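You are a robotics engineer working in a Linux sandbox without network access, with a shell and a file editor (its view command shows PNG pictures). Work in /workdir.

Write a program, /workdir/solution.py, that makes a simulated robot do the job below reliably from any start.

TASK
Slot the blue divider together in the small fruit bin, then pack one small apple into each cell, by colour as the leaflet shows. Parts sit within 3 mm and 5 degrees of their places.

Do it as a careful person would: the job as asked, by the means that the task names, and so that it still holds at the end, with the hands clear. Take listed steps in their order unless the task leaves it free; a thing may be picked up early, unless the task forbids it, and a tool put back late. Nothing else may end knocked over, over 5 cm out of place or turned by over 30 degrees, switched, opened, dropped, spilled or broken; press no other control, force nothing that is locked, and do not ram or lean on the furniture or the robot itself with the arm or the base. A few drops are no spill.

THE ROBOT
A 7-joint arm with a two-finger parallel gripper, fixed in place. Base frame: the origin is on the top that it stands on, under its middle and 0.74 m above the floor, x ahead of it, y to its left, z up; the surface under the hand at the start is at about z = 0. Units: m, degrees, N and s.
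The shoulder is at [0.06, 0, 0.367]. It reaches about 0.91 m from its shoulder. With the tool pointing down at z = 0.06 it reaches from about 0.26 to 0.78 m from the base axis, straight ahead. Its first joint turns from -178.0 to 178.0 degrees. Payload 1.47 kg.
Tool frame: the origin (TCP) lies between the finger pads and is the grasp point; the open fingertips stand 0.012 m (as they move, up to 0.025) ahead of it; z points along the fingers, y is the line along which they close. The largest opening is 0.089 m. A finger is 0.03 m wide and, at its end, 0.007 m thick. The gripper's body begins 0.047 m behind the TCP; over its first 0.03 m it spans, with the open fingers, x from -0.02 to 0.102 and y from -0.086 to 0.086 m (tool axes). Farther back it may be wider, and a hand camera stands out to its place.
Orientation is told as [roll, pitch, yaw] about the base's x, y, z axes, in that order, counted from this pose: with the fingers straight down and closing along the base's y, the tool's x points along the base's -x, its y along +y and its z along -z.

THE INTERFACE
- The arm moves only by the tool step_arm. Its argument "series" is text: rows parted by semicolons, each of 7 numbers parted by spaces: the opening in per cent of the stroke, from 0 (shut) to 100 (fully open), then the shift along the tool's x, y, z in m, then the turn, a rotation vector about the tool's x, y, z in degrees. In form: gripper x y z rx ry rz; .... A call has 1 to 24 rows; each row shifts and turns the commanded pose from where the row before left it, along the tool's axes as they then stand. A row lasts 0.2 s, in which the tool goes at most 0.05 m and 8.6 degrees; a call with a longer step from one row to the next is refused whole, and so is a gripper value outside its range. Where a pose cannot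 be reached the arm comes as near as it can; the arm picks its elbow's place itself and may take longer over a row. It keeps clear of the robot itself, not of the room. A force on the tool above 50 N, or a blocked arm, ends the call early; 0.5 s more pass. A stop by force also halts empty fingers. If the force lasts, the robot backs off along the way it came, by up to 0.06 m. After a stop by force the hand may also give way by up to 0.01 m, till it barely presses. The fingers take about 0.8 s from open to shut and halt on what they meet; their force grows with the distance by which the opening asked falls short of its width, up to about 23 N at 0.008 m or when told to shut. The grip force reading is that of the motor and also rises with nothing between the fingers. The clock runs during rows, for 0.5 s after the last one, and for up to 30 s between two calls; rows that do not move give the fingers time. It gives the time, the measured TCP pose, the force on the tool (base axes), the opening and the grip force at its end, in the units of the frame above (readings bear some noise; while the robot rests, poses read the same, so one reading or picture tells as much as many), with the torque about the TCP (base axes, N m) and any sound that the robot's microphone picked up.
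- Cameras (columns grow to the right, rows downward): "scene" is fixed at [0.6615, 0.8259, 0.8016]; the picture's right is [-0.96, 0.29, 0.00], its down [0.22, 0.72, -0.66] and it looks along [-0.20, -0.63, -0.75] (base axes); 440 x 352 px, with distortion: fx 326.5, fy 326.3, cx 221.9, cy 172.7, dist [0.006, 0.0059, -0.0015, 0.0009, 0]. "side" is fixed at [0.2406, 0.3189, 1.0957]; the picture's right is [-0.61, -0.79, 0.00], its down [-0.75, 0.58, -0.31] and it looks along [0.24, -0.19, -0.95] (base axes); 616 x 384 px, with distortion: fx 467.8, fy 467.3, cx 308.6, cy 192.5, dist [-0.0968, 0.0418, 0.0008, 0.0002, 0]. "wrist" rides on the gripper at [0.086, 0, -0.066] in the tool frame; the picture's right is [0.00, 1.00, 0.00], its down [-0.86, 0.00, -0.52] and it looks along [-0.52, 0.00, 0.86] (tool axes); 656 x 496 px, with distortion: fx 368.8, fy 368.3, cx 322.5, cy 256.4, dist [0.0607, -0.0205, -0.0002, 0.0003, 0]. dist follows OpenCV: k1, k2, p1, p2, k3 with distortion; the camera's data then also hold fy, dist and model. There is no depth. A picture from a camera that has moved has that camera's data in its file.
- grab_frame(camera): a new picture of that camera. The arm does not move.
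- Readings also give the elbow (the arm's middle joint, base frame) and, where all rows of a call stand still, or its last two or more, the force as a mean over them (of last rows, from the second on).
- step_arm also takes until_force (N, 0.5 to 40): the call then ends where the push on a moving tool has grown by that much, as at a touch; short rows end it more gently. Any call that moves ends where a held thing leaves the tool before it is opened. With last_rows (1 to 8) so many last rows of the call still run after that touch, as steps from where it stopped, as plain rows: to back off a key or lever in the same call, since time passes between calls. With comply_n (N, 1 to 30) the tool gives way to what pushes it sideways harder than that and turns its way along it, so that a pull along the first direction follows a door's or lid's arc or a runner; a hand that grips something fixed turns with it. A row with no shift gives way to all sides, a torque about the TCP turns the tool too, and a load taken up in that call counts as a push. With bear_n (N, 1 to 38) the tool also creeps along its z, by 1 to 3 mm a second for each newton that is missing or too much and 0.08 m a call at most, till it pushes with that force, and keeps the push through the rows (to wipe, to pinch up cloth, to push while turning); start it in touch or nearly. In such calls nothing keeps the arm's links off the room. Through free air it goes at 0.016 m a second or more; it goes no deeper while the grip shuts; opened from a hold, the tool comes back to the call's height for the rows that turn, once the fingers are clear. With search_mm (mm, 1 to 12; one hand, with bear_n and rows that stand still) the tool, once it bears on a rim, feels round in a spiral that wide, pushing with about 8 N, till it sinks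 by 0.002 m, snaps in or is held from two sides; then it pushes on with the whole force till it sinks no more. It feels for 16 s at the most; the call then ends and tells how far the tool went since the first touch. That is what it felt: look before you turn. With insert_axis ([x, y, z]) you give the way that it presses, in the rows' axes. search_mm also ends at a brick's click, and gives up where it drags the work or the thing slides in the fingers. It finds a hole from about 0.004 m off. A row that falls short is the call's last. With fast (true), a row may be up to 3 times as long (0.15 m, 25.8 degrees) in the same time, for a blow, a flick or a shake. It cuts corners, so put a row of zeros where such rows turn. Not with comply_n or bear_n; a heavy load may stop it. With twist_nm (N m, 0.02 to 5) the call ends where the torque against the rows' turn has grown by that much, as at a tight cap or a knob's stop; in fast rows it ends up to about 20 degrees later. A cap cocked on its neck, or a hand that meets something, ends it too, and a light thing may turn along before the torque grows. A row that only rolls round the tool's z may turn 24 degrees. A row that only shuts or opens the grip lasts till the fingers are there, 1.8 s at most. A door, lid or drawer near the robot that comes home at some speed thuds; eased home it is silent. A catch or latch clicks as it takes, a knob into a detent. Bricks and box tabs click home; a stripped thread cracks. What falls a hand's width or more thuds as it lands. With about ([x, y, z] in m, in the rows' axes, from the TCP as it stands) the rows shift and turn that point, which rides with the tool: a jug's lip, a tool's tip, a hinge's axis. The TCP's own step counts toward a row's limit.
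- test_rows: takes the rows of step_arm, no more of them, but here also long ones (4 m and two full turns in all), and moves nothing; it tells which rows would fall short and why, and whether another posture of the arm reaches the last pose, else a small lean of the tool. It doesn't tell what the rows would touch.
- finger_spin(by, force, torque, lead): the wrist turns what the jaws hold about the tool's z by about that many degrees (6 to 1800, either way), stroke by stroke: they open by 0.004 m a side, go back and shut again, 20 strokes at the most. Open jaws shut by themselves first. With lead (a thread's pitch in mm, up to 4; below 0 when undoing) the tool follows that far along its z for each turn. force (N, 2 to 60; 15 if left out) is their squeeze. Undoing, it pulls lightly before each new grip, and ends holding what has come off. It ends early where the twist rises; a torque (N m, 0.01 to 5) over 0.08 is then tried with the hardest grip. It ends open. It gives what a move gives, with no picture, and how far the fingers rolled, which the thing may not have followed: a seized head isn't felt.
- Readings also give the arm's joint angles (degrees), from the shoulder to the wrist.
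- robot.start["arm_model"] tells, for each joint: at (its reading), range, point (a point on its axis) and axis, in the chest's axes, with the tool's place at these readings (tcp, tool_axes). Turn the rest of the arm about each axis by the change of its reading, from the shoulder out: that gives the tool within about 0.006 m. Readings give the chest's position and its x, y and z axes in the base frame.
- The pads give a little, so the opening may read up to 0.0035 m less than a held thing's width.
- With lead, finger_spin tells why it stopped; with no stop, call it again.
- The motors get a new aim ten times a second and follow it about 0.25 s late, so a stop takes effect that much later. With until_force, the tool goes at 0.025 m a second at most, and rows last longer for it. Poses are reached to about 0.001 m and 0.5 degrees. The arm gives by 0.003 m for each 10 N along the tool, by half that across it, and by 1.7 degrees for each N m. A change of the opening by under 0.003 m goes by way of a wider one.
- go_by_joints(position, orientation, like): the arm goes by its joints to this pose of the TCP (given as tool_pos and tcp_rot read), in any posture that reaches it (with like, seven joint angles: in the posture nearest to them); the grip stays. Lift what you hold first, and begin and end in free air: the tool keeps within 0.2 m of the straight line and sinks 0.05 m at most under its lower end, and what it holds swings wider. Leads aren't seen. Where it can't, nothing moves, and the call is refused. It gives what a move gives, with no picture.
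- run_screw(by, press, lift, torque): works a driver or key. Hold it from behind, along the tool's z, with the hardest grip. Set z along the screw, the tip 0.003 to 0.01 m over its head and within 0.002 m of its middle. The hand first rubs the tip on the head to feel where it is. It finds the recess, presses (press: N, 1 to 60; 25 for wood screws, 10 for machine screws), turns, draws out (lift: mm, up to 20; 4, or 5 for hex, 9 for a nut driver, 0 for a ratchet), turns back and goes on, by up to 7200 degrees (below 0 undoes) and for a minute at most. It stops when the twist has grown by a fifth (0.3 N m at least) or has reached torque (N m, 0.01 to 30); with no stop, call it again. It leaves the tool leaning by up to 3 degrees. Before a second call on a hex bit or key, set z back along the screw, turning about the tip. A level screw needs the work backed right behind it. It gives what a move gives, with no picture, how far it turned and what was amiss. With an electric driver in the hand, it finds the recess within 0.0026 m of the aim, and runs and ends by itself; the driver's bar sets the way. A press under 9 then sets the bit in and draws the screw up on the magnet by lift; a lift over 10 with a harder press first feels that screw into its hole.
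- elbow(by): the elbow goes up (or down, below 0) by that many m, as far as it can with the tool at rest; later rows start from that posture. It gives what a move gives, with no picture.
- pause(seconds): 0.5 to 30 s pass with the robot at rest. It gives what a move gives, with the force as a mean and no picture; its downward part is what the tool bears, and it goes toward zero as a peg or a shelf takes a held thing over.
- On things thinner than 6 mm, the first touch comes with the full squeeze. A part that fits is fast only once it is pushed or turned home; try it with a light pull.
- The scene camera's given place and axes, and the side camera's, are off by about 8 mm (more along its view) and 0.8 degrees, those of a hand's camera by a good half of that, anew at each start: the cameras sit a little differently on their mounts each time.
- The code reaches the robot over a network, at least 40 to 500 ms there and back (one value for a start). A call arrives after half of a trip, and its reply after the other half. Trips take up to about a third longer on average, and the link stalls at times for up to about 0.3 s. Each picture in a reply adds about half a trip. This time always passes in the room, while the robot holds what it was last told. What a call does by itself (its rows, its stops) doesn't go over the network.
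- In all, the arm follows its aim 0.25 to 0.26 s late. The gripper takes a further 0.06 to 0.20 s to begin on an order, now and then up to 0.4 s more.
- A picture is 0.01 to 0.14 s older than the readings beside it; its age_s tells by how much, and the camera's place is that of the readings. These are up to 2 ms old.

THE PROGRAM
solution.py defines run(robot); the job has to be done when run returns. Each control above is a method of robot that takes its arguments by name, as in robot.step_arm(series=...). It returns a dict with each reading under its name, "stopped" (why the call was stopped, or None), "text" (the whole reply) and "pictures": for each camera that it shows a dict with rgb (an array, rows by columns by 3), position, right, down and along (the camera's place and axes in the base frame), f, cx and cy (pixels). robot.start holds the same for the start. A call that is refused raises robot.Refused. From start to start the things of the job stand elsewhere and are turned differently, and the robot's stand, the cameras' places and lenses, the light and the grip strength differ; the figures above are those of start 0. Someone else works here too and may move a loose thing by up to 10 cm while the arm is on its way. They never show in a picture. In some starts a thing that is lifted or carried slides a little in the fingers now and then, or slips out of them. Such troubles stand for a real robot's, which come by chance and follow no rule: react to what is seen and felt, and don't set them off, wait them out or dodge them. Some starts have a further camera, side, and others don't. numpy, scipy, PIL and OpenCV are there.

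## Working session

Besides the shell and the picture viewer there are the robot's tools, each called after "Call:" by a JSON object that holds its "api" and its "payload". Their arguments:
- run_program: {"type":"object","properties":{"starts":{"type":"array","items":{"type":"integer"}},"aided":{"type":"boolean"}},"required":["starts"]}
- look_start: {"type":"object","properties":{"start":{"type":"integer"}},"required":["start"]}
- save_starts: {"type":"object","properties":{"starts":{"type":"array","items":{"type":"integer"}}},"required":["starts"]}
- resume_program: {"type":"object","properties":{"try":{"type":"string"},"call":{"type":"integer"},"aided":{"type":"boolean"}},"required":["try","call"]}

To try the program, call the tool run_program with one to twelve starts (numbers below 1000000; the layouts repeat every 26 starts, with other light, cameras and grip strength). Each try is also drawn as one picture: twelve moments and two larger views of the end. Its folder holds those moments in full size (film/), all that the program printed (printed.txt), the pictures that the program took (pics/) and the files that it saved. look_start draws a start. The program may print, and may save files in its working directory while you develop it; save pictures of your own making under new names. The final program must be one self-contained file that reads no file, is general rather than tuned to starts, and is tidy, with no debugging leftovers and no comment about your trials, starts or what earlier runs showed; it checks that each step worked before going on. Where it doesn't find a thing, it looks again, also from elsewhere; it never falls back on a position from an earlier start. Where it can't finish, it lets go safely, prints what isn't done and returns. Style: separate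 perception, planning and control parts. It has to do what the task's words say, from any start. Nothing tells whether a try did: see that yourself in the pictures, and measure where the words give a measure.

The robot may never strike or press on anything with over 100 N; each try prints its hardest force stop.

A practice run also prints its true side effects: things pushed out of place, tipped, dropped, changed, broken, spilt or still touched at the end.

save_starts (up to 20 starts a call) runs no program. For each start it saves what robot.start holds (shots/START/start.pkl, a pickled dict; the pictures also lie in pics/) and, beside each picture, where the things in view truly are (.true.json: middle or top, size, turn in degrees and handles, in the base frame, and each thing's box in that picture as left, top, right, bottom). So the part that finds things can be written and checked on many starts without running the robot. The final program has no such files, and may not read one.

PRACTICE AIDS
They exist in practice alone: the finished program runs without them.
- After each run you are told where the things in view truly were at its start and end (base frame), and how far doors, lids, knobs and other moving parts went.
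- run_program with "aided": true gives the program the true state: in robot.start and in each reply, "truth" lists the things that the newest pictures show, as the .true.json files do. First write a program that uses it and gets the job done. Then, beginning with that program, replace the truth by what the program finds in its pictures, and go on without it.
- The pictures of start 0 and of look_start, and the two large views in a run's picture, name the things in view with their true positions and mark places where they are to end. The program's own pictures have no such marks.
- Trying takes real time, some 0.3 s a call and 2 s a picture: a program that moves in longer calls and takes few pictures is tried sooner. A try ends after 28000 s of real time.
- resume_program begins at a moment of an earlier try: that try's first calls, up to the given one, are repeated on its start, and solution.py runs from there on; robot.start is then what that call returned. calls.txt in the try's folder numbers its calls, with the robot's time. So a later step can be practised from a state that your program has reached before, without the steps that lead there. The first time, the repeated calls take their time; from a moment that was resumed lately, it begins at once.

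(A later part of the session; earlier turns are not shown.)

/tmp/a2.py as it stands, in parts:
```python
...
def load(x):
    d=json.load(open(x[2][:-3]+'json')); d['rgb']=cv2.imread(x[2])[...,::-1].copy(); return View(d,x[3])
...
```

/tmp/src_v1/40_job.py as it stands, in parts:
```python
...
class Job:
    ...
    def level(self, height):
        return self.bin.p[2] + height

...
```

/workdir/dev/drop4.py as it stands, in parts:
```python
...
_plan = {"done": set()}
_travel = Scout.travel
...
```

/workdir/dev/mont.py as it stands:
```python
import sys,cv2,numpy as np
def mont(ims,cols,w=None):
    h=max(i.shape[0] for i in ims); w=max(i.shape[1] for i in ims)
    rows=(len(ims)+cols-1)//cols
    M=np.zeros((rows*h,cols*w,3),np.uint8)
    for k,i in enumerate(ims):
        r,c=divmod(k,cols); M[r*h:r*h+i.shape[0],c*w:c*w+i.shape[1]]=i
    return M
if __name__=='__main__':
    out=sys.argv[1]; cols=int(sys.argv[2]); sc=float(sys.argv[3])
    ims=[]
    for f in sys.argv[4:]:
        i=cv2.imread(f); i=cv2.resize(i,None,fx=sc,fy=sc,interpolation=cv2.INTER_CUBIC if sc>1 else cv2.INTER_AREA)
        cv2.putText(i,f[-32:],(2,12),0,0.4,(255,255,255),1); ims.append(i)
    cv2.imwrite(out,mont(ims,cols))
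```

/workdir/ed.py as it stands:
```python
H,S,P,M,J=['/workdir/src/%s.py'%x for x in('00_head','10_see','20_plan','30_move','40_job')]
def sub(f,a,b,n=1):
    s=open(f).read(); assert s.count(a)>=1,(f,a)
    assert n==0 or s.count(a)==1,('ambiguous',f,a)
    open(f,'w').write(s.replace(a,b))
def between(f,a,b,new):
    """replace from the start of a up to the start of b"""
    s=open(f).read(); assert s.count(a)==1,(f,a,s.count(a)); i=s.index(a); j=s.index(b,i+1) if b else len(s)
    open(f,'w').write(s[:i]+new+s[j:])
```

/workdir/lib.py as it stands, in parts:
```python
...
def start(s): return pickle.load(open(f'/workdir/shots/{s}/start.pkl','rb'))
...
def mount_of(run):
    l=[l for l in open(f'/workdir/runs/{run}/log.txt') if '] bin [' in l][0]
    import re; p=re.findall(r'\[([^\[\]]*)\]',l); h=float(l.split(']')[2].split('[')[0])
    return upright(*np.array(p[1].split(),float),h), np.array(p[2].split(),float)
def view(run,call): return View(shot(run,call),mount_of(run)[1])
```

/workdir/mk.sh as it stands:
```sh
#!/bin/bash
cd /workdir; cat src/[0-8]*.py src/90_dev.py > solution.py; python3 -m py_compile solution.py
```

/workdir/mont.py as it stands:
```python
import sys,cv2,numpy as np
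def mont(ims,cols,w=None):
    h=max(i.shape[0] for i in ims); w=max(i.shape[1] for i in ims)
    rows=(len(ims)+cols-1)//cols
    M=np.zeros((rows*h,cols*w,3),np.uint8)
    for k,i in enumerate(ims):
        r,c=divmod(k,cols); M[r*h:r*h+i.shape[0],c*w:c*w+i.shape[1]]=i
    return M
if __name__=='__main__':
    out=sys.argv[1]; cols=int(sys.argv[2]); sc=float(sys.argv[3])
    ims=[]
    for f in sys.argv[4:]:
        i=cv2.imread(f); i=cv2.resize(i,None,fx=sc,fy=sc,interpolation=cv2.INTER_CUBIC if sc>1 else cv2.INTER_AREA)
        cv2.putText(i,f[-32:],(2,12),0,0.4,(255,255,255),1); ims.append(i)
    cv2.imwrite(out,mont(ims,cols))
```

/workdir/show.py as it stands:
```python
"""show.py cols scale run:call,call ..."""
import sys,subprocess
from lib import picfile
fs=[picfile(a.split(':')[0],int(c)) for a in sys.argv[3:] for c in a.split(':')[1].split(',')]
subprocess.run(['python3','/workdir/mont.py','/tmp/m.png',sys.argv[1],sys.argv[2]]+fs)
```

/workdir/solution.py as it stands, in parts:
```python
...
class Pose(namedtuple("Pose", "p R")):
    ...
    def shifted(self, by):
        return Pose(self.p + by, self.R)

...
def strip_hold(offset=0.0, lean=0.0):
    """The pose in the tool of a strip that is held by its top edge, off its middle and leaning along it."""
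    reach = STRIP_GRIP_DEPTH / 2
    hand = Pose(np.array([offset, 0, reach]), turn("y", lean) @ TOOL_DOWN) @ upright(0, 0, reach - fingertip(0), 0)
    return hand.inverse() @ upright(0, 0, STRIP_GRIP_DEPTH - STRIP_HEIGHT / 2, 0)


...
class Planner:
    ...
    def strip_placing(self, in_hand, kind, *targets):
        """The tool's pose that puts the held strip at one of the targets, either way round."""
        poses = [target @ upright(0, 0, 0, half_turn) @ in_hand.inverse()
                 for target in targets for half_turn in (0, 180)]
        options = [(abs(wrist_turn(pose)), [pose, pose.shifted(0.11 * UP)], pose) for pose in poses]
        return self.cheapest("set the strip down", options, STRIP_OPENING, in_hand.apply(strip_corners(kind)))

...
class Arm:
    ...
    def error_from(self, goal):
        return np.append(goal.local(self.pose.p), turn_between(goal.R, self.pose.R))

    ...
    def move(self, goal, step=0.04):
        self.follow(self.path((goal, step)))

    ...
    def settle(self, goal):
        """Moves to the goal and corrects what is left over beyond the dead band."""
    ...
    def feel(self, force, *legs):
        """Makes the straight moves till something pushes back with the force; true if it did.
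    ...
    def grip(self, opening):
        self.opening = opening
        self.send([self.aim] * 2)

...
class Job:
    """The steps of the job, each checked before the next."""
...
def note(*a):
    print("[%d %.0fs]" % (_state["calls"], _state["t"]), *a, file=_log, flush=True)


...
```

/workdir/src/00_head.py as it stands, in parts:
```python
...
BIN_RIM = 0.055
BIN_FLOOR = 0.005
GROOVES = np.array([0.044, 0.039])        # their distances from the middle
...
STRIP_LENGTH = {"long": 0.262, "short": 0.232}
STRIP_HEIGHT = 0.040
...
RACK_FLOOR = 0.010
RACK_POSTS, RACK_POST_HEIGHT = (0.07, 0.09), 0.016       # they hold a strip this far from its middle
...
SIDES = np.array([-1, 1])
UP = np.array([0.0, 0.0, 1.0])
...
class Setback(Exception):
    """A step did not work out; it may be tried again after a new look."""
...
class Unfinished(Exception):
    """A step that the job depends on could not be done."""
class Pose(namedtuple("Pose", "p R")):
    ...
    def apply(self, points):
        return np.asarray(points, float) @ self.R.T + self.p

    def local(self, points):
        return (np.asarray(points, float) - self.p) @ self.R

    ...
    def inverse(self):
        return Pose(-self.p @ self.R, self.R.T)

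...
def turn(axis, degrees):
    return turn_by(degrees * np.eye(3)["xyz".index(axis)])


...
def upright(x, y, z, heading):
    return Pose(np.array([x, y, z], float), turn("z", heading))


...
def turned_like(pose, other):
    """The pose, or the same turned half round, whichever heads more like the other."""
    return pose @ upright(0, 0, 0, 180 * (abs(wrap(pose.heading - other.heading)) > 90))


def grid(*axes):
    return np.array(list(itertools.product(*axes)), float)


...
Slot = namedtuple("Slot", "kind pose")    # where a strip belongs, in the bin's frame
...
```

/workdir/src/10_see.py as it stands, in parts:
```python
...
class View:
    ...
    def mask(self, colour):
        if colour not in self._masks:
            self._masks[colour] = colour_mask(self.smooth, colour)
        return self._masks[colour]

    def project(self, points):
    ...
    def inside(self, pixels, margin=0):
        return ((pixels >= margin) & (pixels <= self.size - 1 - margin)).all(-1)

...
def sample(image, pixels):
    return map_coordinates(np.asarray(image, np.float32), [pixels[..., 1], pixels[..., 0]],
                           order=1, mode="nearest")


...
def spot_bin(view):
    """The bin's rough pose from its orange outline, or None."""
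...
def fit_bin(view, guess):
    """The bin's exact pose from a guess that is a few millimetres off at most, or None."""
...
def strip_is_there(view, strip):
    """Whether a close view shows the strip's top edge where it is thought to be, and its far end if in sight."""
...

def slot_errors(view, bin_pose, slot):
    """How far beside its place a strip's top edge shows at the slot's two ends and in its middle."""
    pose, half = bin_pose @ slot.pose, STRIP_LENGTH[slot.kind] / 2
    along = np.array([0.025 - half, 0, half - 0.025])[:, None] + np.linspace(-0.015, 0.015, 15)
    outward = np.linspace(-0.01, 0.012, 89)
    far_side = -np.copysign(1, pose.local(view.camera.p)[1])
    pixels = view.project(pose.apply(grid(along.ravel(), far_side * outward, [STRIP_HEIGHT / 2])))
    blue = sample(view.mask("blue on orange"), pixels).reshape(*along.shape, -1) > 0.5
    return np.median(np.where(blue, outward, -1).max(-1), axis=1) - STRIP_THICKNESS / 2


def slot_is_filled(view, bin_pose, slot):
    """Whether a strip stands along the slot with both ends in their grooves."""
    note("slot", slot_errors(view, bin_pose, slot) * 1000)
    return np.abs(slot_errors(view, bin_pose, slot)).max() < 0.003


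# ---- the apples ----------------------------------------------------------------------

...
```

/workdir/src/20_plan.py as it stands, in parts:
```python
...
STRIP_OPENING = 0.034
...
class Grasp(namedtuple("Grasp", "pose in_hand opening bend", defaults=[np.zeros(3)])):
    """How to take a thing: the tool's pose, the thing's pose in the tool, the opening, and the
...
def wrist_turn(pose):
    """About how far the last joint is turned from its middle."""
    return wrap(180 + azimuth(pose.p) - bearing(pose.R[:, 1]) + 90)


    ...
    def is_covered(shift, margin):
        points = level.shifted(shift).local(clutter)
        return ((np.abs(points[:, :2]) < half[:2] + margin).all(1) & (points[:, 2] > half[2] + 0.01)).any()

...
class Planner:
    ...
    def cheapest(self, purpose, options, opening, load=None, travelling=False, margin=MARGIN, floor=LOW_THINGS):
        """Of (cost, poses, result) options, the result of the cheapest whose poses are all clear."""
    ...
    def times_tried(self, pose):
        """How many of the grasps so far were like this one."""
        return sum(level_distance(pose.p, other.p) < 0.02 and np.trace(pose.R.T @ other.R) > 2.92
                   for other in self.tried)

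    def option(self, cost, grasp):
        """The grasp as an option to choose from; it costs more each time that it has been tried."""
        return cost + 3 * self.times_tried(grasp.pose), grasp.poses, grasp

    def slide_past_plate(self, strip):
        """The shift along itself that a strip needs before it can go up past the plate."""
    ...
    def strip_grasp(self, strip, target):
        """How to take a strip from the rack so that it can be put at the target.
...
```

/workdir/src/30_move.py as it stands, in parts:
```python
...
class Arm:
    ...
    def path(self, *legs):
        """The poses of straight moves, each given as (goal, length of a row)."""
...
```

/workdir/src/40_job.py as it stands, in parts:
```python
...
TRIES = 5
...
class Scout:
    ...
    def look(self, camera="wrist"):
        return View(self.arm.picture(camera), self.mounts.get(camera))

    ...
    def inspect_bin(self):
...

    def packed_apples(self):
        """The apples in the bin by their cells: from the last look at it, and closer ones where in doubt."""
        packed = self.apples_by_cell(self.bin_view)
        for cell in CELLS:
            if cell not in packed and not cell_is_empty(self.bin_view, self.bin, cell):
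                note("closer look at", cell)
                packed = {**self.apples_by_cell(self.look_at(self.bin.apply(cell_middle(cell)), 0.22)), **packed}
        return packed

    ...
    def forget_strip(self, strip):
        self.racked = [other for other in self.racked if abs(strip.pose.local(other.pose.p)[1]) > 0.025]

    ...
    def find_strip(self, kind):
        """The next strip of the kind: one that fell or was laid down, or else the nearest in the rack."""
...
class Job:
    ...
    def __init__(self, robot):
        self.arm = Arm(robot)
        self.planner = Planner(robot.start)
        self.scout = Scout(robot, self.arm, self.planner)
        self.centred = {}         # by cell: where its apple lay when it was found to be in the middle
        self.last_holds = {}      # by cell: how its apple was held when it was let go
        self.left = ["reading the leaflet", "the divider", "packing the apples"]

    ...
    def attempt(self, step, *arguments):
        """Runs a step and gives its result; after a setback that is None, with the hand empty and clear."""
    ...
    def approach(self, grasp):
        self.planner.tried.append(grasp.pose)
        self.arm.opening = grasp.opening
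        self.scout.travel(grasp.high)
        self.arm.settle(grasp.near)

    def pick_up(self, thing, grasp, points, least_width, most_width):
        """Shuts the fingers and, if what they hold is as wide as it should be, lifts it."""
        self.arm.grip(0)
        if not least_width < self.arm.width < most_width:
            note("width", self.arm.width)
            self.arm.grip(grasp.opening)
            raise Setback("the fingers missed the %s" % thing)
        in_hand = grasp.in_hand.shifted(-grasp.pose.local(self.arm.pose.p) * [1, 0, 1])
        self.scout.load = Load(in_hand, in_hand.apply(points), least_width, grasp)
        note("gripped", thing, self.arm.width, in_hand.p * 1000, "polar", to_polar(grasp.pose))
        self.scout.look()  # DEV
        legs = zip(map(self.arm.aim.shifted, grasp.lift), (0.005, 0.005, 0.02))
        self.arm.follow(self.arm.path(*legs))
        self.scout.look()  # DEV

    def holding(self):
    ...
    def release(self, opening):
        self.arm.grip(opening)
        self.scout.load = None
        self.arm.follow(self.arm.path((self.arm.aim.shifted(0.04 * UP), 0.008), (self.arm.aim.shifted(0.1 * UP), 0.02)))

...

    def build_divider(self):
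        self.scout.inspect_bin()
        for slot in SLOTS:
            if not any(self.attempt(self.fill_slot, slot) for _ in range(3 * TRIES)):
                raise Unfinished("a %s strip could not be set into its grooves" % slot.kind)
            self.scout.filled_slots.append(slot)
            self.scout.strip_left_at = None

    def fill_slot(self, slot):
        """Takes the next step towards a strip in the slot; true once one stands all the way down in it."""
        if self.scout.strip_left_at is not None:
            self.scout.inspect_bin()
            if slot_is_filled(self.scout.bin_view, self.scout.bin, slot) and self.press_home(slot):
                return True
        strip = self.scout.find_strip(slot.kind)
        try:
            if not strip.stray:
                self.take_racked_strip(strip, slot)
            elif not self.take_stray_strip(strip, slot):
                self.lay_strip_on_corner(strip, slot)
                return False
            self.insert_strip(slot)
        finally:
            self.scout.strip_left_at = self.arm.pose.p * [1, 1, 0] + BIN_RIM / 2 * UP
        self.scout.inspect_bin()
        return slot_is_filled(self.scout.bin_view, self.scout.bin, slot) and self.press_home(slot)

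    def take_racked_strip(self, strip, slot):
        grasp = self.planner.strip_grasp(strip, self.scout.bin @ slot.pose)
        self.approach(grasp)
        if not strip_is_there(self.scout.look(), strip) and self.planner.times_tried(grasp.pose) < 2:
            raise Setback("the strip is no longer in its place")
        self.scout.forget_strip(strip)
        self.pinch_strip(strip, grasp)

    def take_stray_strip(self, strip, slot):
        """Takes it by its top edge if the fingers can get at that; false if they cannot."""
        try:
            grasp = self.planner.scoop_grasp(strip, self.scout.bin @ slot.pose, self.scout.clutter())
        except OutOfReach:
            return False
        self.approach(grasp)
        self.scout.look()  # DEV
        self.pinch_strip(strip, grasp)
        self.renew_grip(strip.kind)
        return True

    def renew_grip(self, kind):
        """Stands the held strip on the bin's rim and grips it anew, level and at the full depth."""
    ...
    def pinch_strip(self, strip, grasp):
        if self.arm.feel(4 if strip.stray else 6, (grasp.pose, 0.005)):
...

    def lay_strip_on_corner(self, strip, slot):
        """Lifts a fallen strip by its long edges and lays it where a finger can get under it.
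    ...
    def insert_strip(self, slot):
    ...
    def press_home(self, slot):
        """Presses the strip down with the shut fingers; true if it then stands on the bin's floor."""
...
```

View /tmp/m.png

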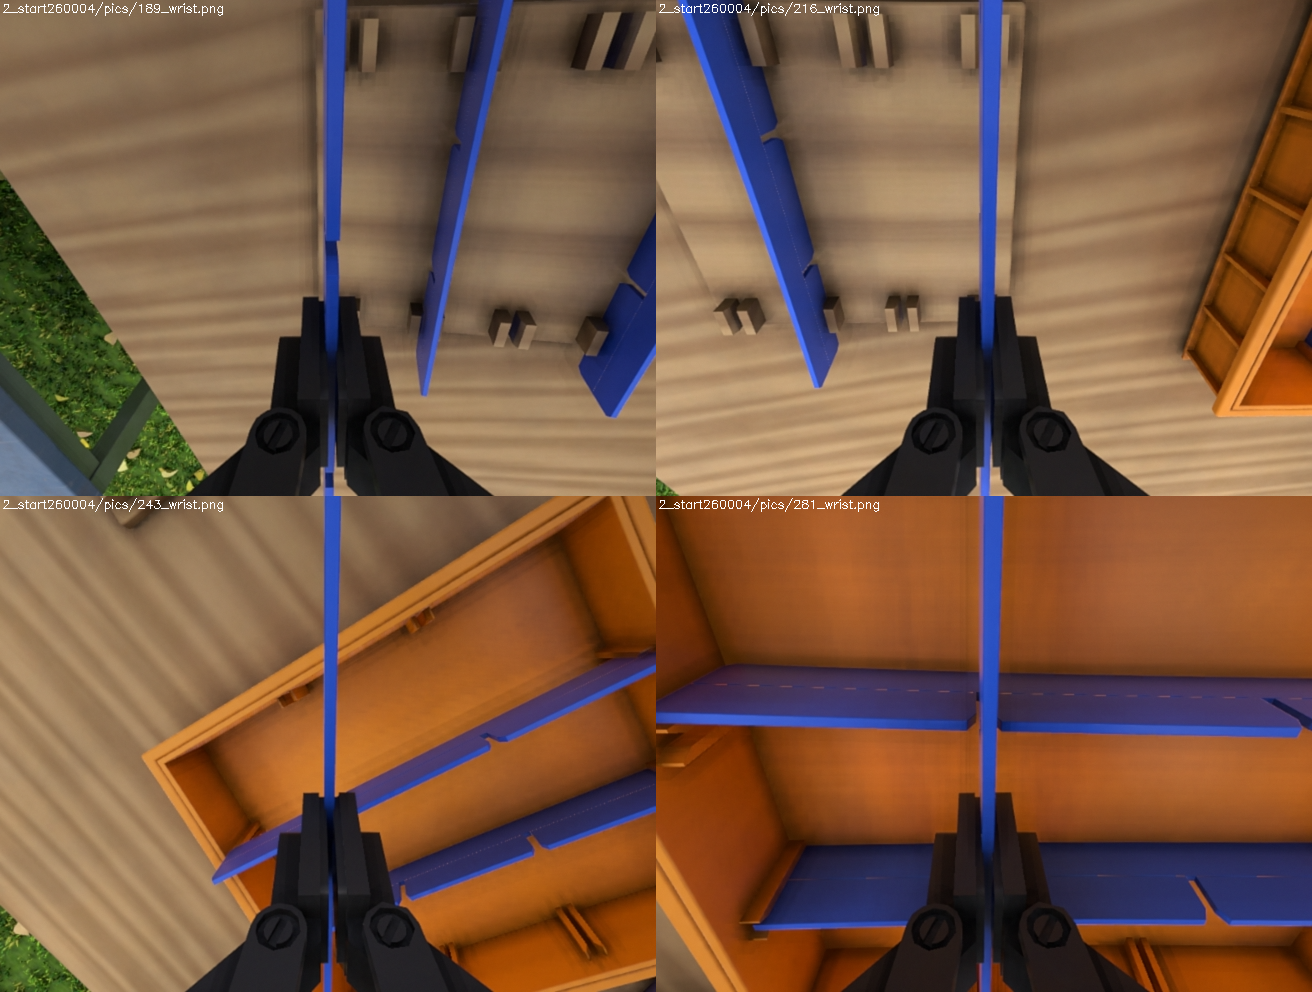

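```bash
cd /workdir && grep -h "inserted \[" runs/0{3,4,5}*/log.txt | sed 's/.*inserted \[//; s/\]//' | awk '{z=$3; n++; if (z<-2) {print "high", z}} END{print n}' | sort | uniq -c | sort -k3 -n | tail -30; grep -H "inserted \[" runs/0{3,4,5}*/log.txt | awk -F'inserted \\[' '{split($2,a," "); if (a[3]<-2) print $1}' | cut -d/ -f2 | uniq -c; grep -n "class Pose" -A6 src/00_head.py; sed -n '/def strip_grasp/,/def scoop_grasp/p' src/20_plan.py; sed -n '/def strip_placing/,/def pressing/p' src/20_plan.py | head -30; sed -n '/^def rack_slot/,/^$/p' src/00_head.py; sed -n '/def out_from_under/,/^$/p' src/20_plan.py;  sed -n '/def edge_grasp/,/def freeing_drag/p' src/20_plan.py
```

```text
      1 high -18.5749
      1 high -17.9875
      1 high -17.9665
      1 high -17.9308
      1 high -17.7568
      1 high -17.7211
      1 high -9.7195
      1 high -9.
      1 high -8.1986
      1 high -8.1055
      1 high -7.7653
      1 high -7.3871
      1 high -7.112
      1 high -4.0998
      1 high -3.9958
      1 high -3.5916
      1 high -3.5721
      1 high -3.4517
      1 high -3.1166
      1 310
      4 039_start130003
      4 039_start130044
      3 039_start130065
      2 039_start130090
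      6 052_start260004
78:class Pose(namedtuple("Pose", "p R")):
79-    """A frame: its origin, and its axes as columns."""
80-
81-    def apply(self, points):
82-        return np.asarray(points, float) @ self.R.T + self.p
83-
84-    def local(self, points):
    def strip_grasp(self, strip, target):
        """How to take a strip from the rack so that it can be put at the target.

        To reach far, the tool leans along the strip or grips a long one off its middle. It leans
        across the strip only where that is not enough.
        """
        bend, options = self.slide_past_plate(strip), []
        hinge = strip.pose.apply([0, 0, STRIP_HEIGHT / 2]) - STRIP_GRIP_DEPTH * UP
        offsets = (0, -0.025, 0.025, -0.047, 0.047) if strip.kind == "long" else (0,)
        for offset, along in itertools.product(offsets, range(-36, 37, 6)):
            in_hand = strip_hold(offset, along)
            if not between_posts(in_hand) or not self.can(self.strip_placing, in_hand, strip.kind, target):
                continue
            for half_turn, across in itertools.product((0, 180), range(-40, 41, 2)):
                leaning = upright(*hinge, strip.pose.heading + half_turn) @ rolled(across)
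                pose = leaning @ upright(0, 0, STRIP_GRIP_DEPTH - STRIP_HEIGHT / 2, 0) @ in_hand.inverse()
                if across * (pose.R[:2, 1] @ (hinge[:2] - SHOULDER)) < 0:
                    continue
                grasp = Grasp(pose, in_hand, STRIP_OPENING, bend)
                cost = 4 * abs(across) + abs(along) + 500 * abs(offset) + 0.02 * abs(wrist_turn(pose))
                options.append(self.option(cost, grasp))
        return self.cheapest("take the strip", options, STRIP_OPENING, floor=RACK_FLOOR + STRIP_HEIGHT)

    def scoop_grasp(self, strip, target, clutter):
    def strip_placing(self, in_hand, kind, *targets):
        """The tool's pose that puts the held strip at one of the targets, either way round."""
        poses = [target @ upright(0, 0, 0, half_turn) @ in_hand.inverse()
                 for target in targets for half_turn in (0, 180)]
        options = [(abs(wrist_turn(pose)), [pose, pose.shifted(0.11 * UP)], pose) for pose in poses]
        return self.cheapest("set the strip down", options, STRIP_OPENING, in_hand.apply(strip_corners(kind)))

    def pressing(self, edge):
def rack_slot():
    """Points on the rack's floor and posts round a strip that stands in it, in the strip's frame."""
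    floor = grid(np.linspace(-0.095, 0.095, 33), np.linspace(-0.024, 0.024, 9), [0])
    along = np.outer(SIDES, np.linspace(*RACK_POSTS, 3)).ravel()
    posts = grid(along, np.linspace(-0.01, 0.01, 5), [RACK_POST_HEIGHT / 2, RACK_POST_HEIGHT])
    return np.vstack([floor, posts]) - STRIP_HEIGHT / 2 * UP

def out_from_under(strip, clutter):
    """The shift that takes a stray strip out from under the bin's rim, or whatever else overhangs it."""
    def is_covered(shift, margin):
        points = level.shifted(shift).local(clutter)
        return ((np.abs(points[:, :2]) < half[:2] + margin).all(1) & (points[:, 2] > half[2] + 0.01)).any()

    def edge_grasp(self, strip, clutter, leans=range(-30, 31, 5)):
        """How to take a stray strip from above, between its two long edges, with one of the leans across it."""
        level, options = strip.pose @ rolled(-roll_of(strip.pose)), []
        bend = self.slide_past_plate(strip) + out_from_under(strip, clutter)
        corners = strip.pose.apply(strip_corners(strip.kind))
        offsets = [offset for offset in np.linspace(-1, 1, 13) * (STRIP_LENGTH[strip.kind] / 2 - 0.02)
                   if all(level_distance(level.apply([offset, 0, 0]), place) > 0.03 for place in self.failed_lifts)]
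        for offset, half_turn, across, along in itertools.product(offsets, (0, 180), leans, (0, -20, 20)):
            hand = level @ upright(offset, 0, 0, half_turn) @ Pose(np.zeros(3), turn("x", across) @ TOOL_DOWN)
            _, wide, deep = hand.local(corners).max(0)
            opening = 2 * wide + 0.009
            tip = hand @ upright(0, 0, deep - STRIP_THICKNESS, 0) @ Pose(np.zeros(3), turn("y", along))
            clear = tip @ upright(0, 0, -fingertip(opening) - 0.015 * abs(np.sin(np.radians(along))), 0)
            pose = clear @ upright(0, 0, 0.008, 0)
            grasp = Grasp(pose, pose.inverse() @ strip.pose, opening, bend)
            below = hand_room([clear], opening, clutter)
            beside = hand_room([clear @ upright(0, 0, -0.01, 0), grasp.near], opening, clutter) if below > 0 else 0.0
            if beside > 0.002:
                cost = (0.1 * abs(across) + 0.3 * abs(along) + 40 * abs(offset) + 0.01 * abs(wrist_turn(pose))
                        - 3000 * min(below, 0.003) - 1500 * min(beside, 0.007))
                options.append((cost, grasp.poses, grasp))
        return self.cheapest("take the strip by its edges", options, CELL_OPENING, floor=0.02)

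    def freeing_drag(self, strip, clutter):
```

```bash
cd /workdir && grep -E "inserted|pressed" runs/039_start130003/log.txt | head -12 | cut -c1-120; sed -n '/^def out_from_under/,/^def /p' src/20_plan.py; grep -nE "DROP|stray fit|gripped|laid|bin moved \[ *-?[0-9]*[1-9][0-9]\.|STOP|SETB" runs/051_start260006/log.txt | cut -c1-170 | tail -12; grep -n "^Grasp\|class Grasp" -A22 src/20_plan.py | head -40
```

```text
[54 82s] inserted [ 0.2811 -0.2133 -3.5721  0.      0.1    -0.0504]
[63 100s] pressed 0.0 -1.1
[97 158s] inserted [ 0.4286  0.5066 -4.0998 -0.     -0.1    -0.0367]
[106 174s] pressed 0.0 -1.3
[145 236s] inserted [ 1.0515 -0.818  -9.7195 -0.2942  0.0002 -0.0833]
[152 249s] pressed 0.0 -1.3
[184 302s] inserted [ 0.2078  0.0848 -8.1986  0.     -0.2     0.0174]
[192 316s] pressed 0.0 -0.9
def out_from_under(strip, clutter):
    """The shift that takes a stray strip out from under the bin's rim, or whatever else overhangs it."""
    def is_covered(shift, margin):
        points = level.shifted(shift).local(clutter)
        return ((np.abs(points[:, :2]) < half[:2] + margin).all(1) & (points[:, 2] > half[2] + 0.01)).any()

    level = strip.pose @ rolled(-roll_of(strip.pose))
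    half = level.local(strip.pose.apply(strip_corners(strip.kind))).max(0)
    if is_covered(0, -0.001):
        for length, way in itertools.product((0.006, 0.012, 0.018), range(0, 360, 45)):
            shift = length * turn("z", level.heading + way)[:, 0]
            if not is_covered(shift, 0.002):
                return shift + 0.02 * UP
    return np.zeros(3)


def strip_hold(offset=0.0, lean=0.0):
184:[337 601s] gripped strip 0.005 [ 0.0369  0.     20.7403] polar [-58.2717   0.3333   0.0867 -14.9799 -42.4407 -11.3994]
206:[383 680s] gripped strip 0.0028 [-0.5008  0.     21.576 ] polar [42.3035  0.3053  0.0507 58.2907  0.      0.    ]
208:[385 684s]   STOP stopped in row 11: the held thing left the tool; the commanded pose is now the measured one
209:[385 684s] SETBACK the arm stopped: stopped in row 11: the held thing left the tool; the commanded pose is now the measured one
214:[401 713s] gripped strip 0.0028 [ 0.0833  0.     19.9789] polar [  42.3308    0.3055    0.0507 -121.4023    0.        0.    ]
217:[405 722s] !! DROP at [ 0.3415 -0.1876  0.1548] share 0.88 slot 3
218:[407 725s] SETBACK dropped
231:[420 741s]   stray fit short [ 0.3144 -0.1761  0.0506] -169.2 pitch 3.7 roll 89.1 [0.0647 0.2613 1.0658] [0.1045 0.2284] [1.0, 1.0, 1.0]
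234:[427 762s] gripped strip 0.04 [-0.45   -0.     19.5126] polar [-34.8354   0.3087   0.0663 -45.677    2.6573  -2.5952]
238:[435 777s] laid [ 0.3157  0.1754 -4.1205  0.1008 -0.2997  0.288 ] 0.04
251:[449 797s]   stray fit short [ 0.3794 -0.1034  0.058 ] 135.8 pitch 0.1 roll 90.4 [0.0576 0.2422 0.8653] [0.0722 0.1955] [1.0, 1.0, 1.0]
252:[454 808s] gripped strip 0.0041 [-0.0548  0.     20.7148] polar [-19.259    0.332    0.0869  24.8744  40.3854 -18.8094]
20:class Grasp(namedtuple("Grasp", "pose in_hand opening bend", defaults=[np.zeros(3)])):
21-    """How to take a thing: the tool's pose, the thing's pose in the tool, the opening, and the
22-    shift that the thing needs before it can go straight up."""
23-
24-    @property
25-    def near(self):
26-        """The pose on the way in that is just clear of the thing."""
27-        return self.pose.shifted(-0.045 * self.pose.R[:, 2])
28-
29-    @property
30-    def high(self):
31-        return self.near.at_height(self.pose.p[2] + 0.09)
32-
33-    @property
34-    def lift(self):
35-        return way_up(self.bend)
36-
37-    @property
38-    def poses(self):
39-        return [self.pose, self.near, self.high, *[self.pose.shifted(by) for by in self.lift[::2]]]
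40-
41-
42-def fingertip(opening):
```

```bash
cd /workdir && awk '/^\[29[0-9] |^\[3[01][0-9] |^\[32[0-2] /' runs/051_start260006/log.txt | grep -v joints | cut -c1-170; awk '$1>=300 && $1<=312' runs/051_start260006/calls.txt | cut -c1-200; python3 show.py 3 0.7 051_start260006:299,303,305,307,309,312
```

```text
[290 518s] strips []
[296 526s] strips []
[296 526s] strips []
[296 526s] strips []
[296 526s] strips [('short', array([0.2859, 0.2053, 0.03  ]), 164.0, 0)]
[296 526s]   known [0.71, 0.61, 1.0]
[296 526s]   stray fit short [0.3169 0.0328 0.0017] 9.5 pitch 0.1 roll 89.2 [0.1904 0.4733 5.4278] [0.1257 0.2105] [1.0, 0.99, 1.0]
[300 540s] touched [ 0.3867  0.4888 -5.6999 -0.2001  0.0927 -0.0624]
[303 542s] gripped strip 0.04 [-63.2517   0.      22.7549] polar [ 7.7258  0.323   0.0174 -1.8116 -0.0029  0.0926]
[308 550s] BIN NOT THERE
[310 554s] bin moved [45.6214  3.7351  0.    ] 6.36
[318 568s] laid [ 0.0513 -0.9062 -4.619  -0.2    -0.0001  0.082 ] 0.04
300 539.7 s step_arm
301 540.8 s step_arm
302 540.9 s grab_frame
303 542.5 s step_arm
304 542.6 s grab_frame
305 546.4 s step_arm
306 546.5 s grab_frame
307 549.7 s step_arm
308 549.8 s grab_frame
309 554.1 s step_arm
310 554.3 s grab_frame
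311 558.7 s step_arm
312 558.9 s grab_frame
```

View /tmp/m.png

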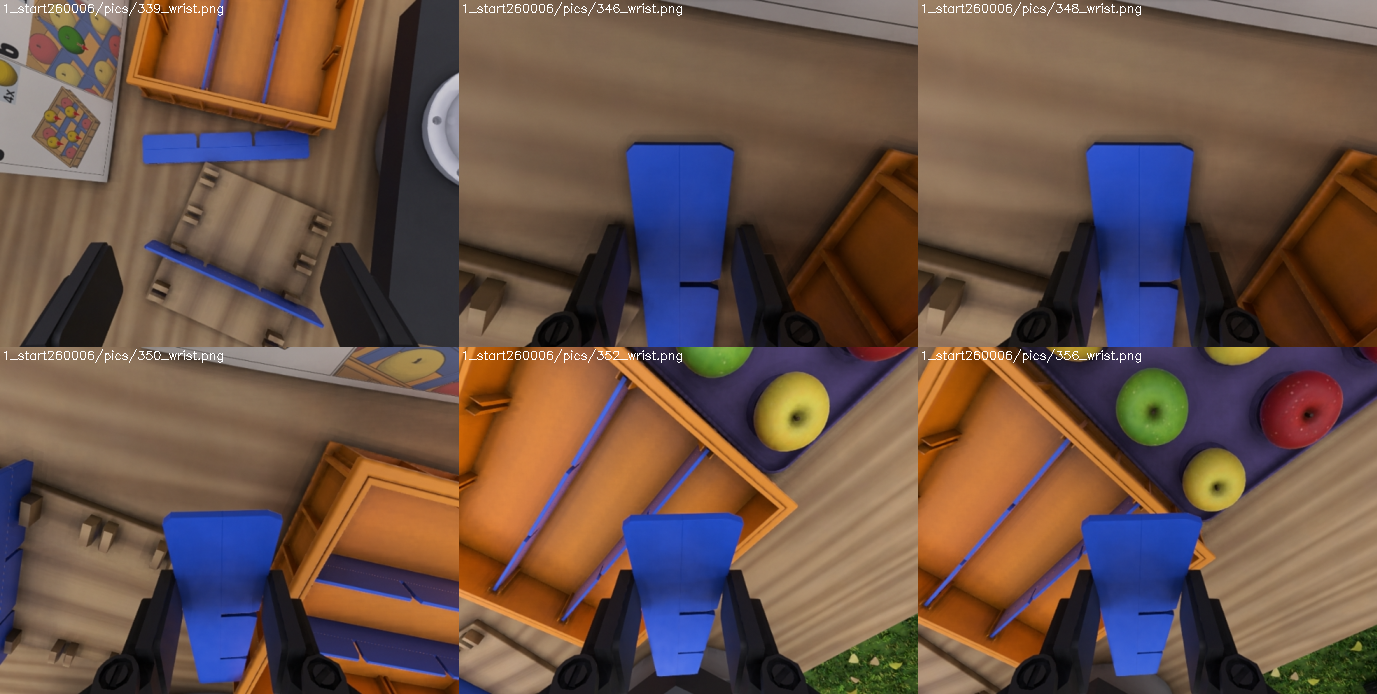

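```bash
cd /workdir && python3 - <<'EOF'
from ed import *
sub(P,'''    if is_covered(0, -0.001):
        for length, way in itertools.product((0.006, 0.012, 0.018), range(0, 360, 45)):
            shift = length * turn("z", level.heading + way)[:, 0]
            if not is_covered(shift, 0.002):
''','''    if is_covered(0, 0.004):
        for margin, length, way in itertools.product((0.005, 0.002), (0.004, 0.008, 0.012, 0.018), range(0, 360, 45)):
            shift = length * turn("z", level.heading + way)[:, 0]
            if not is_covered(shift, margin):
''')
sub(S,"max() < 0.003\n\n\n# ---- the apples","max() < 0.004\n\n\n# ---- the apples")
EOF
grep -n "filled_slots\|slot_is_filled\|SLOTS" src/*.py dev/drop4.py | cut -c1-150; sed -n 196,206p src/00_head.py; grep -n "def way_up" -A8 src/20_plan.py; sed -n '/^CASES/,/^def /p' dev/gap.py | head -20; grep -n "^def " dev/gap.py
```

```text
src/00_head.py:184:            for slot in SLOTS]
src/00_head.py:203:SLOTS = ([Slot("long", upright(0, y, BIN_FLOOR + STRIP_HEIGHT / 2, 0)) for y in GROOVES[1] * SIDES]
src/10_see.py:570:def slot_is_filled(view, bin_pose, slot):
src/40_job.py:23:        self.racked, self.rack_slots, self.filled_slots = [], [], []
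src/40_job.py:197:        return self.racked + [Strip(slot.kind, self.bin @ slot.pose) for slot in self.filled_slots]
src/40_job.py:431:        for slot in SLOTS:
src/40_job.py:434:            self.scout.filled_slots.append(slot)
src/40_job.py:441:            if slot_is_filled(self.scout.bin_view, self.scout.bin, slot) and self.press_home(slot):
src/40_job.py:454:        return slot_is_filled(self.scout.bin_view, self.scout.bin, slot) and self.press_home(slot)
src/90_dev.py:49:    st = [(round(1000 * min(np.linalg.norm(B.local(t["centre"]) - s.pose.p) for s in SLOTS), 1), t["tilt"]) for t in T if "divider" i
dev/drop4.py:10:    n = len(self.scout.filled_slots)
dev/drop4.py:20:        note("!! DROP at", self.arm.pose.p, "share", round(share, 2), "slot", len(self.filled_slots))
def on_sheet(places):
    """Places on the leaflet's sheet as points in the leaflet's frame."""
    lean = np.radians(LEAFLET_LEAN)
    return np.asarray(places, float) @ np.array([[1, 0, 0], [0, np.sin(lean), np.cos(lean)]])


Slot = namedtuple("Slot", "kind pose")    # where a strip belongs, in the bin's frame
SLOTS = ([Slot("long", upright(0, y, BIN_FLOOR + STRIP_HEIGHT / 2, 0)) for y in GROOVES[1] * SIDES]
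         + [Slot("short", upright(x, 0, BIN_FLOOR + STRIP_HEIGHT / 2, 90)) for x in GROOVES[0] * SIDES])
CELLS = list(itertools.product((-1, 0, 1), repeat=2))

88:def way_up(bend):
89-    """Shifts that lead a thing out of its place, the last one clear of everything."""
90-    return np.array([bend, [*bend[:2], 0.045], [*bend[:2], 0.095 + bend[2] / 2]])
91-
92-
93-def polyline(corners):
94-    """Points along straight lines from the origin through the corners."""
95-    return np.vstack([np.linspace(a, b, 5) for a, b in zip([np.zeros(3), *corners], corners)])
96-
CASES={
 6:(scene((0.304,-0.15,-95),(0.572,-0.103,-89),([(.303,.253),(.287,.202),(.271,.15),(.256,.098)],-17),[1],2),stray('short',.3097,.0166,.0018,-6.9,90)),
 9:(scene((0.451,-0.032,-137),(0.695,0.134,-53),([(.199,.266),(.236,.227),(.273,.187),(.31,.148)],43),[0,1,3],0),stray('long',.363,.1122,.0018,43.2,89)),
 12:(scene((0.289,-0.248,-103),(0.595,-0.186,-85),([(.355,.175),(.348,.122),(.341,.068),(.335,.014)],-7),[],3),stray('short',.3481,-.0707,.0018,171.4,88.5)),
 15:(scene((0.583,0.12,-135),(0.8201,-0.0479,-125),([(.798,.409),(.767,.365),(.735,.321),(.704,.277)],-36),[1],2),stray('short',.6914,.2534,.007,141.7,73)),
 21:(scene((0.503,0.073,-135),(0.7248,-0.143,-125),([(.765,.339),(.742,.29),(.72,.241),(.697,.193)],-25),[1],2),stray('short',.643,.1554,.0114,135.2,57.8)),
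}
def plan(sc,pl,s):
5:def leaflet_from(mid,yaw):
7:def scene(binp,leaf,rack,left,filled):
14:def stray(kind,x,y,z,h,roll): return Strip(kind,upright(x,y,z,h)@rolled(roll),True)
22:def plan(sc,pl,s):
```

```bash
cd /workdir && python3 - <<'EOF'
from ed import *
between(H,'Slot = namedtuple("Slot", "kind pose")','CELLS = list','''class Slot(namedtuple("Slot", "kind x y heading")):
    """Where a strip belongs, in the bin's frame."""

    @property
    def pose(self):
        return upright(self.x, self.y, BIN_FLOOR + STRIP_HEIGHT / 2, self.heading)


SLOTS = ([Slot("long", 0, y, 0) for y in GROOVES[1] * SIDES] + [Slot("short", x, 0, 90) for x in GROOVES[0] * SIDES])
''')
between(S,'def slot_errors(','# ---- the apples','''def blue_along(view, bin_pose, slot, outward=(-0.0015, 0.0015)):
    """Whether blue shows so far outward from a slot's top edge: near each end and in the middle, where not hidden."""
    pose, half = bin_pose @ slot.pose, STRIP_LENGTH[slot.kind] / 2
    across = -np.copysign(1, pose.local(view.camera.p)[1]) * np.linspace(*outward, 9)
    parts = [view.project(pose.apply(grid(along + np.linspace(-0.015, 0.015, 15), across, [STRIP_HEIGHT / 2])))
             for along in (0.025 - half, 0, half - 0.025)]
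    return [sample(view.mask("blue on orange"), pixels).reshape(15, 9).max(1).mean() > 0.5 for pixels in parts
            if view.inside(pixels).all() and sample(view.mask("black"), pixels).mean() < 0.2]


def slot_is_filled(view, bin_pose, slot):
    """Whether a strip stands along the slot with both ends in their grooves."""
    on_it, beside = blue_along(view, bin_pose, slot), blue_along(view, bin_pose, slot, (0.0055, 0.012))
    return len(on_it) > 1 and all(on_it) and not any(beside)


''')
between(J,'    def build_divider(self):','    def take_stray_strip','''    def build_divider(self):
        self.scout.inspect_bin()
        tries = Counter()
        while len(self.scout.filled_slots) < len(SLOTS):
            slot = next(slot for slot in SLOTS if slot not in self.scout.filled_slots)
            tries[slot] += 1
            if tries[slot] > 3 * TRIES:
                raise Unfinished("a %s strip could not be set into its grooves" % slot.kind)
            if self.attempt(self.fill_slot, slot):
                self.scout.filled_slots.append(slot)
                self.scout.strip_left_at = None

    def fill_slot(self, slot):
        """Takes the next step towards a strip in the slot; true once one stands all the way down in it."""
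        if self.scout.strip_left_at is not None:
            self.scout.inspect_bin()
            if slot_is_filled(self.scout.bin_view, self.scout.bin, slot) and self.press_home(slot):
                return True
        strip = self.scout.find_strip(slot.kind)
        if not strip.stray:
            self.scout.check_filled_slots()
        try:
            if not strip.stray:
                self.take_racked_strip(strip, slot)
            elif not self.take_stray_strip(strip, slot):
                self.lay_strip_on_corner(strip, slot)
                return False
            self.insert_strip(slot)
        finally:
            self.scout.strip_left_at = self.arm.pose.p * [1, 1, 0] + BIN_RIM / 2 * UP
        self.scout.inspect_bin()
        return slot_is_filled(self.scout.bin_view, self.scout.bin, slot) and self.press_home(slot)

    def take_racked_strip(self, strip, slot):
        grasp = self.planner.strip_grasp(strip, self.scout.bin @ slot.pose)
        self.approach(grasp)
        if not strip_is_there(self.scout.look(), strip) and self.planner.times_tried(grasp.pose) < 2:
            raise Setback("the strip is no longer in its place")
        self.scout.forget_strip(strip)
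        self.rack_places[slot] = strip
        self.pinch_strip(strip, grasp)

''')
sub(J,'''        self.pinch_strip(strip, grasp)
        self.renew_grip(strip.kind)
        return True
''','''        self.pinch_strip(strip, grasp)
        self.renew_grip(strip.kind)
        if slot in self.rack_places:
            with contextlib.suppress(OutOfReach):
                back = self.planner.racking(self.rack_places[slot], self.scout.load.in_hand)
                self.scout.load = self.scout.load._replace(grasp=back)
        return True
''')
sub(J,'''        self.last_holds = {} ''','''        self.rack_places = {}     # by slot: its strip as it stood in the rack
        self.last_holds = {} ''')
sub(J,'''        self.scout.look()  # DEV
        self.release(0.018)
''','''        self.scout.look()  # DEV
        if self.arm.pose.p[2] - goal.p[2] > 0.013:
            raise Setback("the strip does not go all the way down")
        self.release(0.018)
''')
sub(J,'''    def packed_apples(self):''','''    def check_filled_slots(self):
        """Opens a slot again if the last look at the bin shows that its strip has come out of a groove."""
        for slot in self.filled_slots:
            if not all(blue_along(self.bin_view, self.bin, slot)):
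                self.filled_slots.remove(slot)
                self.strip_left_at = self.bin.apply(slot.pose.p)
                raise Setback("a %s strip has come out of its groove" % slot.kind)

    def packed_apples(self):''')
EOF
sed -n '/def cheapest/,/def view_pose/p' src/20_plan.py | head -50; sed -n '/def slide_past_plate/,/^$/p' src/20_plan.py;  sed -n '/def option/,/^$/p' src/20_plan.py; grep -n "RACK_" src/00_head.py | head; sed -n '/^def between_posts/,/^$/p' src/20_plan.py
```

```text
    def cheapest(self, purpose, options, opening, load=None, travelling=False, margin=MARGIN, floor=LOW_THINGS):
        """Of (cost, poses, result) options, the result of the cheapest whose poses are all clear."""
        options = sorted(options, key=lambda option: option[0])
        for first in range(0, len(options), 60):
            batch = options[first:first + 60]
            gaps = self.clearance([pose for _, poses, _ in batch for pose in poses], opening, load, travelling, floor)
            parts = np.split(gaps, np.cumsum([len(poses) for _, poses, _ in batch])[:-1])
            for part, (_, _, result) in zip(parts, batch):
                if part.min() >= margin:
                    return result
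        raise OutOfReach("no way to %s was found" % purpose)

    @staticmethod
    def can(plan, *arguments):
        try:
            plan(*arguments)
        except OutOfReach:
            return False
        return True

    def view_pose(self, target, distance, near, facing=UP, lean_cost=0.03, turn_cost=0.012, opening=OPEN, load=None):
    def slide_past_plate(self, strip):
        """The shift along itself that a strip needs before it can go up past the plate."""
        slides = [by * side * strip.pose.R[:, 0] + min(by, 0.005) * UP
                  for by in np.arange(0, 0.13, 0.005) for side in SIDES]
        bend = self.past_plate(strip.pose.apply(strip_face(strip.kind)), 0.006, slides)
        if bend is None:
            raise OutOfReach("the strip is under the plate")
        return bend

    def option(self, cost, grasp):
        """The grasp as an option to choose from; it costs more each time that it has been tried."""
        return cost + 3 * self.times_tried(grasp.pose), grasp.poses, grasp

35:RACK_FLOOR = 0.010
36:RACK_POSTS, RACK_POST_HEIGHT = (0.07, 0.09), 0.016       # they hold a strip this far from its middle
37:RACK_PLAY = 11                            # how far it can lean between them
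191:    along = np.outer(SIDES, np.linspace(*RACK_POSTS, 3)).ravel()
192:    posts = grid(along, np.linspace(-0.01, 0.01, 5), [RACK_POST_HEIGHT / 2, RACK_POST_HEIGHT])
def between_posts(in_hand):
    """Whether fingers that hold a strip so keep clear of the rack's posts, even if they lean across it."""
    along, _, up = in_hand.local(finger_edges(0)).T
    return np.abs(along[up + STRIP_HEIGHT / 2 < RACK_POST_HEIGHT + 0.01]).max() < RACK_POSTS[0] - 0.004
```

```bash
cd /workdir && python3 - <<'EOF'
from ed import *
sub(P,'''    def scoop_grasp(self, strip, target, clutter):''','''    def racking(self, strip, in_hand):
        """The grasp with which a held strip stands upright where the given one stood in the rack."""
        above_posts = (STRIP_HEIGHT - RACK_POST_HEIGHT) / 2 * UP
        middle, bend = strip.pose.apply(-above_posts) + above_posts, self.slide_past_plate(strip)
        poses = [upright(*middle, strip.pose.heading + half_turn) @ in_hand.inverse() for half_turn in (0, 180)]
        options = [self.option(abs(wrist_turn(pose)), Grasp(pose, in_hand, STRIP_OPENING, bend)) for pose in poses]
        return self.cheapest("put the strip back", options, STRIP_OPENING, floor=RACK_FLOOR + STRIP_HEIGHT)

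    def scoop_grasp(self, strip, target, clutter):''')
EOF
cat > dev/slots.py <<'EOF'
import sys,re,glob; sys.path.insert(0,'/workdir')
from lib import *
tot=bad=0
for d in sorted(sum([glob.glob('/workdir/runs/%s_*'%r) for r in sys.argv[1:]],[])):
    R=d.split('/')[-1]
    B,M=mount_of(R); L=open(d+'/log.txt').read().splitlines()
    n=0; last=None; out=[]
    for l in L:
        m=re.match(r'\[(\d+) ',l)
        if not m: continue
        c=int(m.group(1))
        if 'bin moved' in l: last=c
        if 'pressed 0.0' in l and last is not None and n<4:
            v=view(R,last); cl=last; last=None
            P=fit_bin(v,B)
            if P is None:
                r=spot_bin(v); P=r and fit_bin(v,turned_like(r,B))
            if P is None: out.append('?'); continue
            B=P; h=float(l.split()[-1])
            f=[slot_is_filled(v,B,s) for s in SLOTS]; a=[blue_along(v,B,s) for s in SLOTS[:n]]
            tot+=1
            if not f[n] or any(f[n+1:]) or not all(map(all,a)) or any(len(x)<3 for x in a): print(R,cl,n,'h',h,f,a)
            if h<1.5: n+=1
print(tot)
EOF
python3 dev/slots.py 046 047 052 051 2>&1 | sed 's/np\.//g' | cut -c1-200
```

```text
Traceback (most recent call last):
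  File "/workdir/dev/slots.py", line 6, in <module>
    B,M=mount_of(R); L=open(d+'/log.txt').read().splitlines()
        ~~~~~~~~^^^
  File "/workdir/lib.py", line 20, in mount_of
    l=[l for l in open(f'/workdir/runs/{run}/log.txt') if '] bin [' in l][0]
                  ~~~~^^^^^^^^^^^^^^^^^^^^^^^^^^^^^^^^
FileNotFoundError: [Errno 2] No such file or directory: '/workdir/runs/046_start208001/log.txt'
```

```bash
cd /workdir && python3 dev/slots.py 044 045 047 048 049 050 052 051 2>&1 | sed 's/np\.//g' | cut -c1-200
```

```text
048_start260012 158 1 h 24.5 [True, False, False, False] [[True_, True_, True_]]
052_start260004 247 2 h 16.1 [True, False, True, False] [[True_, True_, True_], [False_, True_, True_]]
052_start260004 268 2 h 15.8 [True, False, True, False] [[True_, True_, True_], [False_, True_, True_]]
052_start260004 338 2 h 16.1 [True, False, False, False] [[True_, True_, True_], [False_, True_, True_]]
052_start260004 358 2 h 15.9 [True, False, True, False] [[True_, True_, True_], [False_, True_, True_]]
052_start260004 431 2 h 16.0 [True, False, False, False] [[True_, True_, True_], [False_, True_, True_]]
052_start260004 451 2 h 15.9 [True, False, True, False] [[True_, True_, True_], [False_, True_, True_]]
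052_start260004 491 2 h 16.2 [True, False, True, False] [[True_, True_, True_], [False_, True_, True_]]
052_start260004 587 2 h 15.9 [True, False, True, False] [[True_, True_, True_], [False_, True_, True_]]
052_start260004 607 2 h 16.2 [True, False, True, False] [[True_, True_, True_], [False_, True_, True_]]
052_start260004 685 2 h 15.9 [True, False, True, False] [[True_, True_, True_], [False_, True_, True_]]
052_start260004 786 2 h 15.8 [True, False, True, False] [[True_, True_, True_], [False_, True_, True_]]
052_start260004 807 2 h 16.0 [True, False, True, False] [[True_, True_, True_], [False_, True_, True_]]
052_start260004 883 2 h 15.9 [True, False, False, False] [[True_, True_, True_], [False_, True_, True_]]
052_start260004 903 2 h 15.7 [True, False, True, False] [[True_, True_, True_], [False_, True_, True_]]
169
```

```bash
cd /workdir && cat > dev/shift.py <<'EOF'

# ---- dev harness: set a seated long strip beside its groove on purpose; then drop the first short one ----
_fill = Job.fill_slot


def _fill_shift(self, slot):
    if slot == SLOTS[2] and not _plan.get("shifted"):
        _plan["shifted"] = True
        rng = _plan["rng"]
        home = self.scout.bin @ SLOTS[rng.integers(2)].pose
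        goal = self.planner.strip_placing(strip_hold(), "long", home)
        self.arm.opening = 0.016
        _travel(self.scout, goal.shifted(0.11 * UP))
        self.arm.settle(goal.shifted(0.04 * UP))
        self.arm.feel(6, (goal, 0.005))
        self.arm.grip(0)
        self.arm.move(goal.shifted(0.06 * UP), 0.005)
        a, b = rng.choice([-1, 1], 2)
        goal = home @ upright(0, a * 0.0048, 0, b * 2.1) @ home.inverse() @ goal
        self.arm.settle(goal.shifted(0.06 * UP))
        self.arm.feel(8, (goal, 0.003))
        note("!! SHIFTED", self.arm.error_from(goal) * 1000)
        self.release(0.018)
    return _fill(self, slot)


Job.fill_slot = _fill_shift
_run3 = run


def run(robot):
    _plan["rng"] = np.random.default_rng(int(abs(robot.start["pictures"]["scene"]["position"][1]) * 1e6) + 1)
    _plan["done"] |= {0, 1, 3}
    _run3(robot)
EOF
python3 - <<'EOF'
s=open('/workdir/dev/drop4.py').read()
s=s.replace("n = len(self.scout.filled_slots)\n","n = SLOTS.index(slot)\n")
open('/workdir/dev/drop4.py','w').write(s)
EOF
./mk.sh && cat dev/drop4.py dev/shift.py >> solution.py && python3 -c "import ast;ast.parse(open('solution.py').read())"
```

```text
(no output)
```

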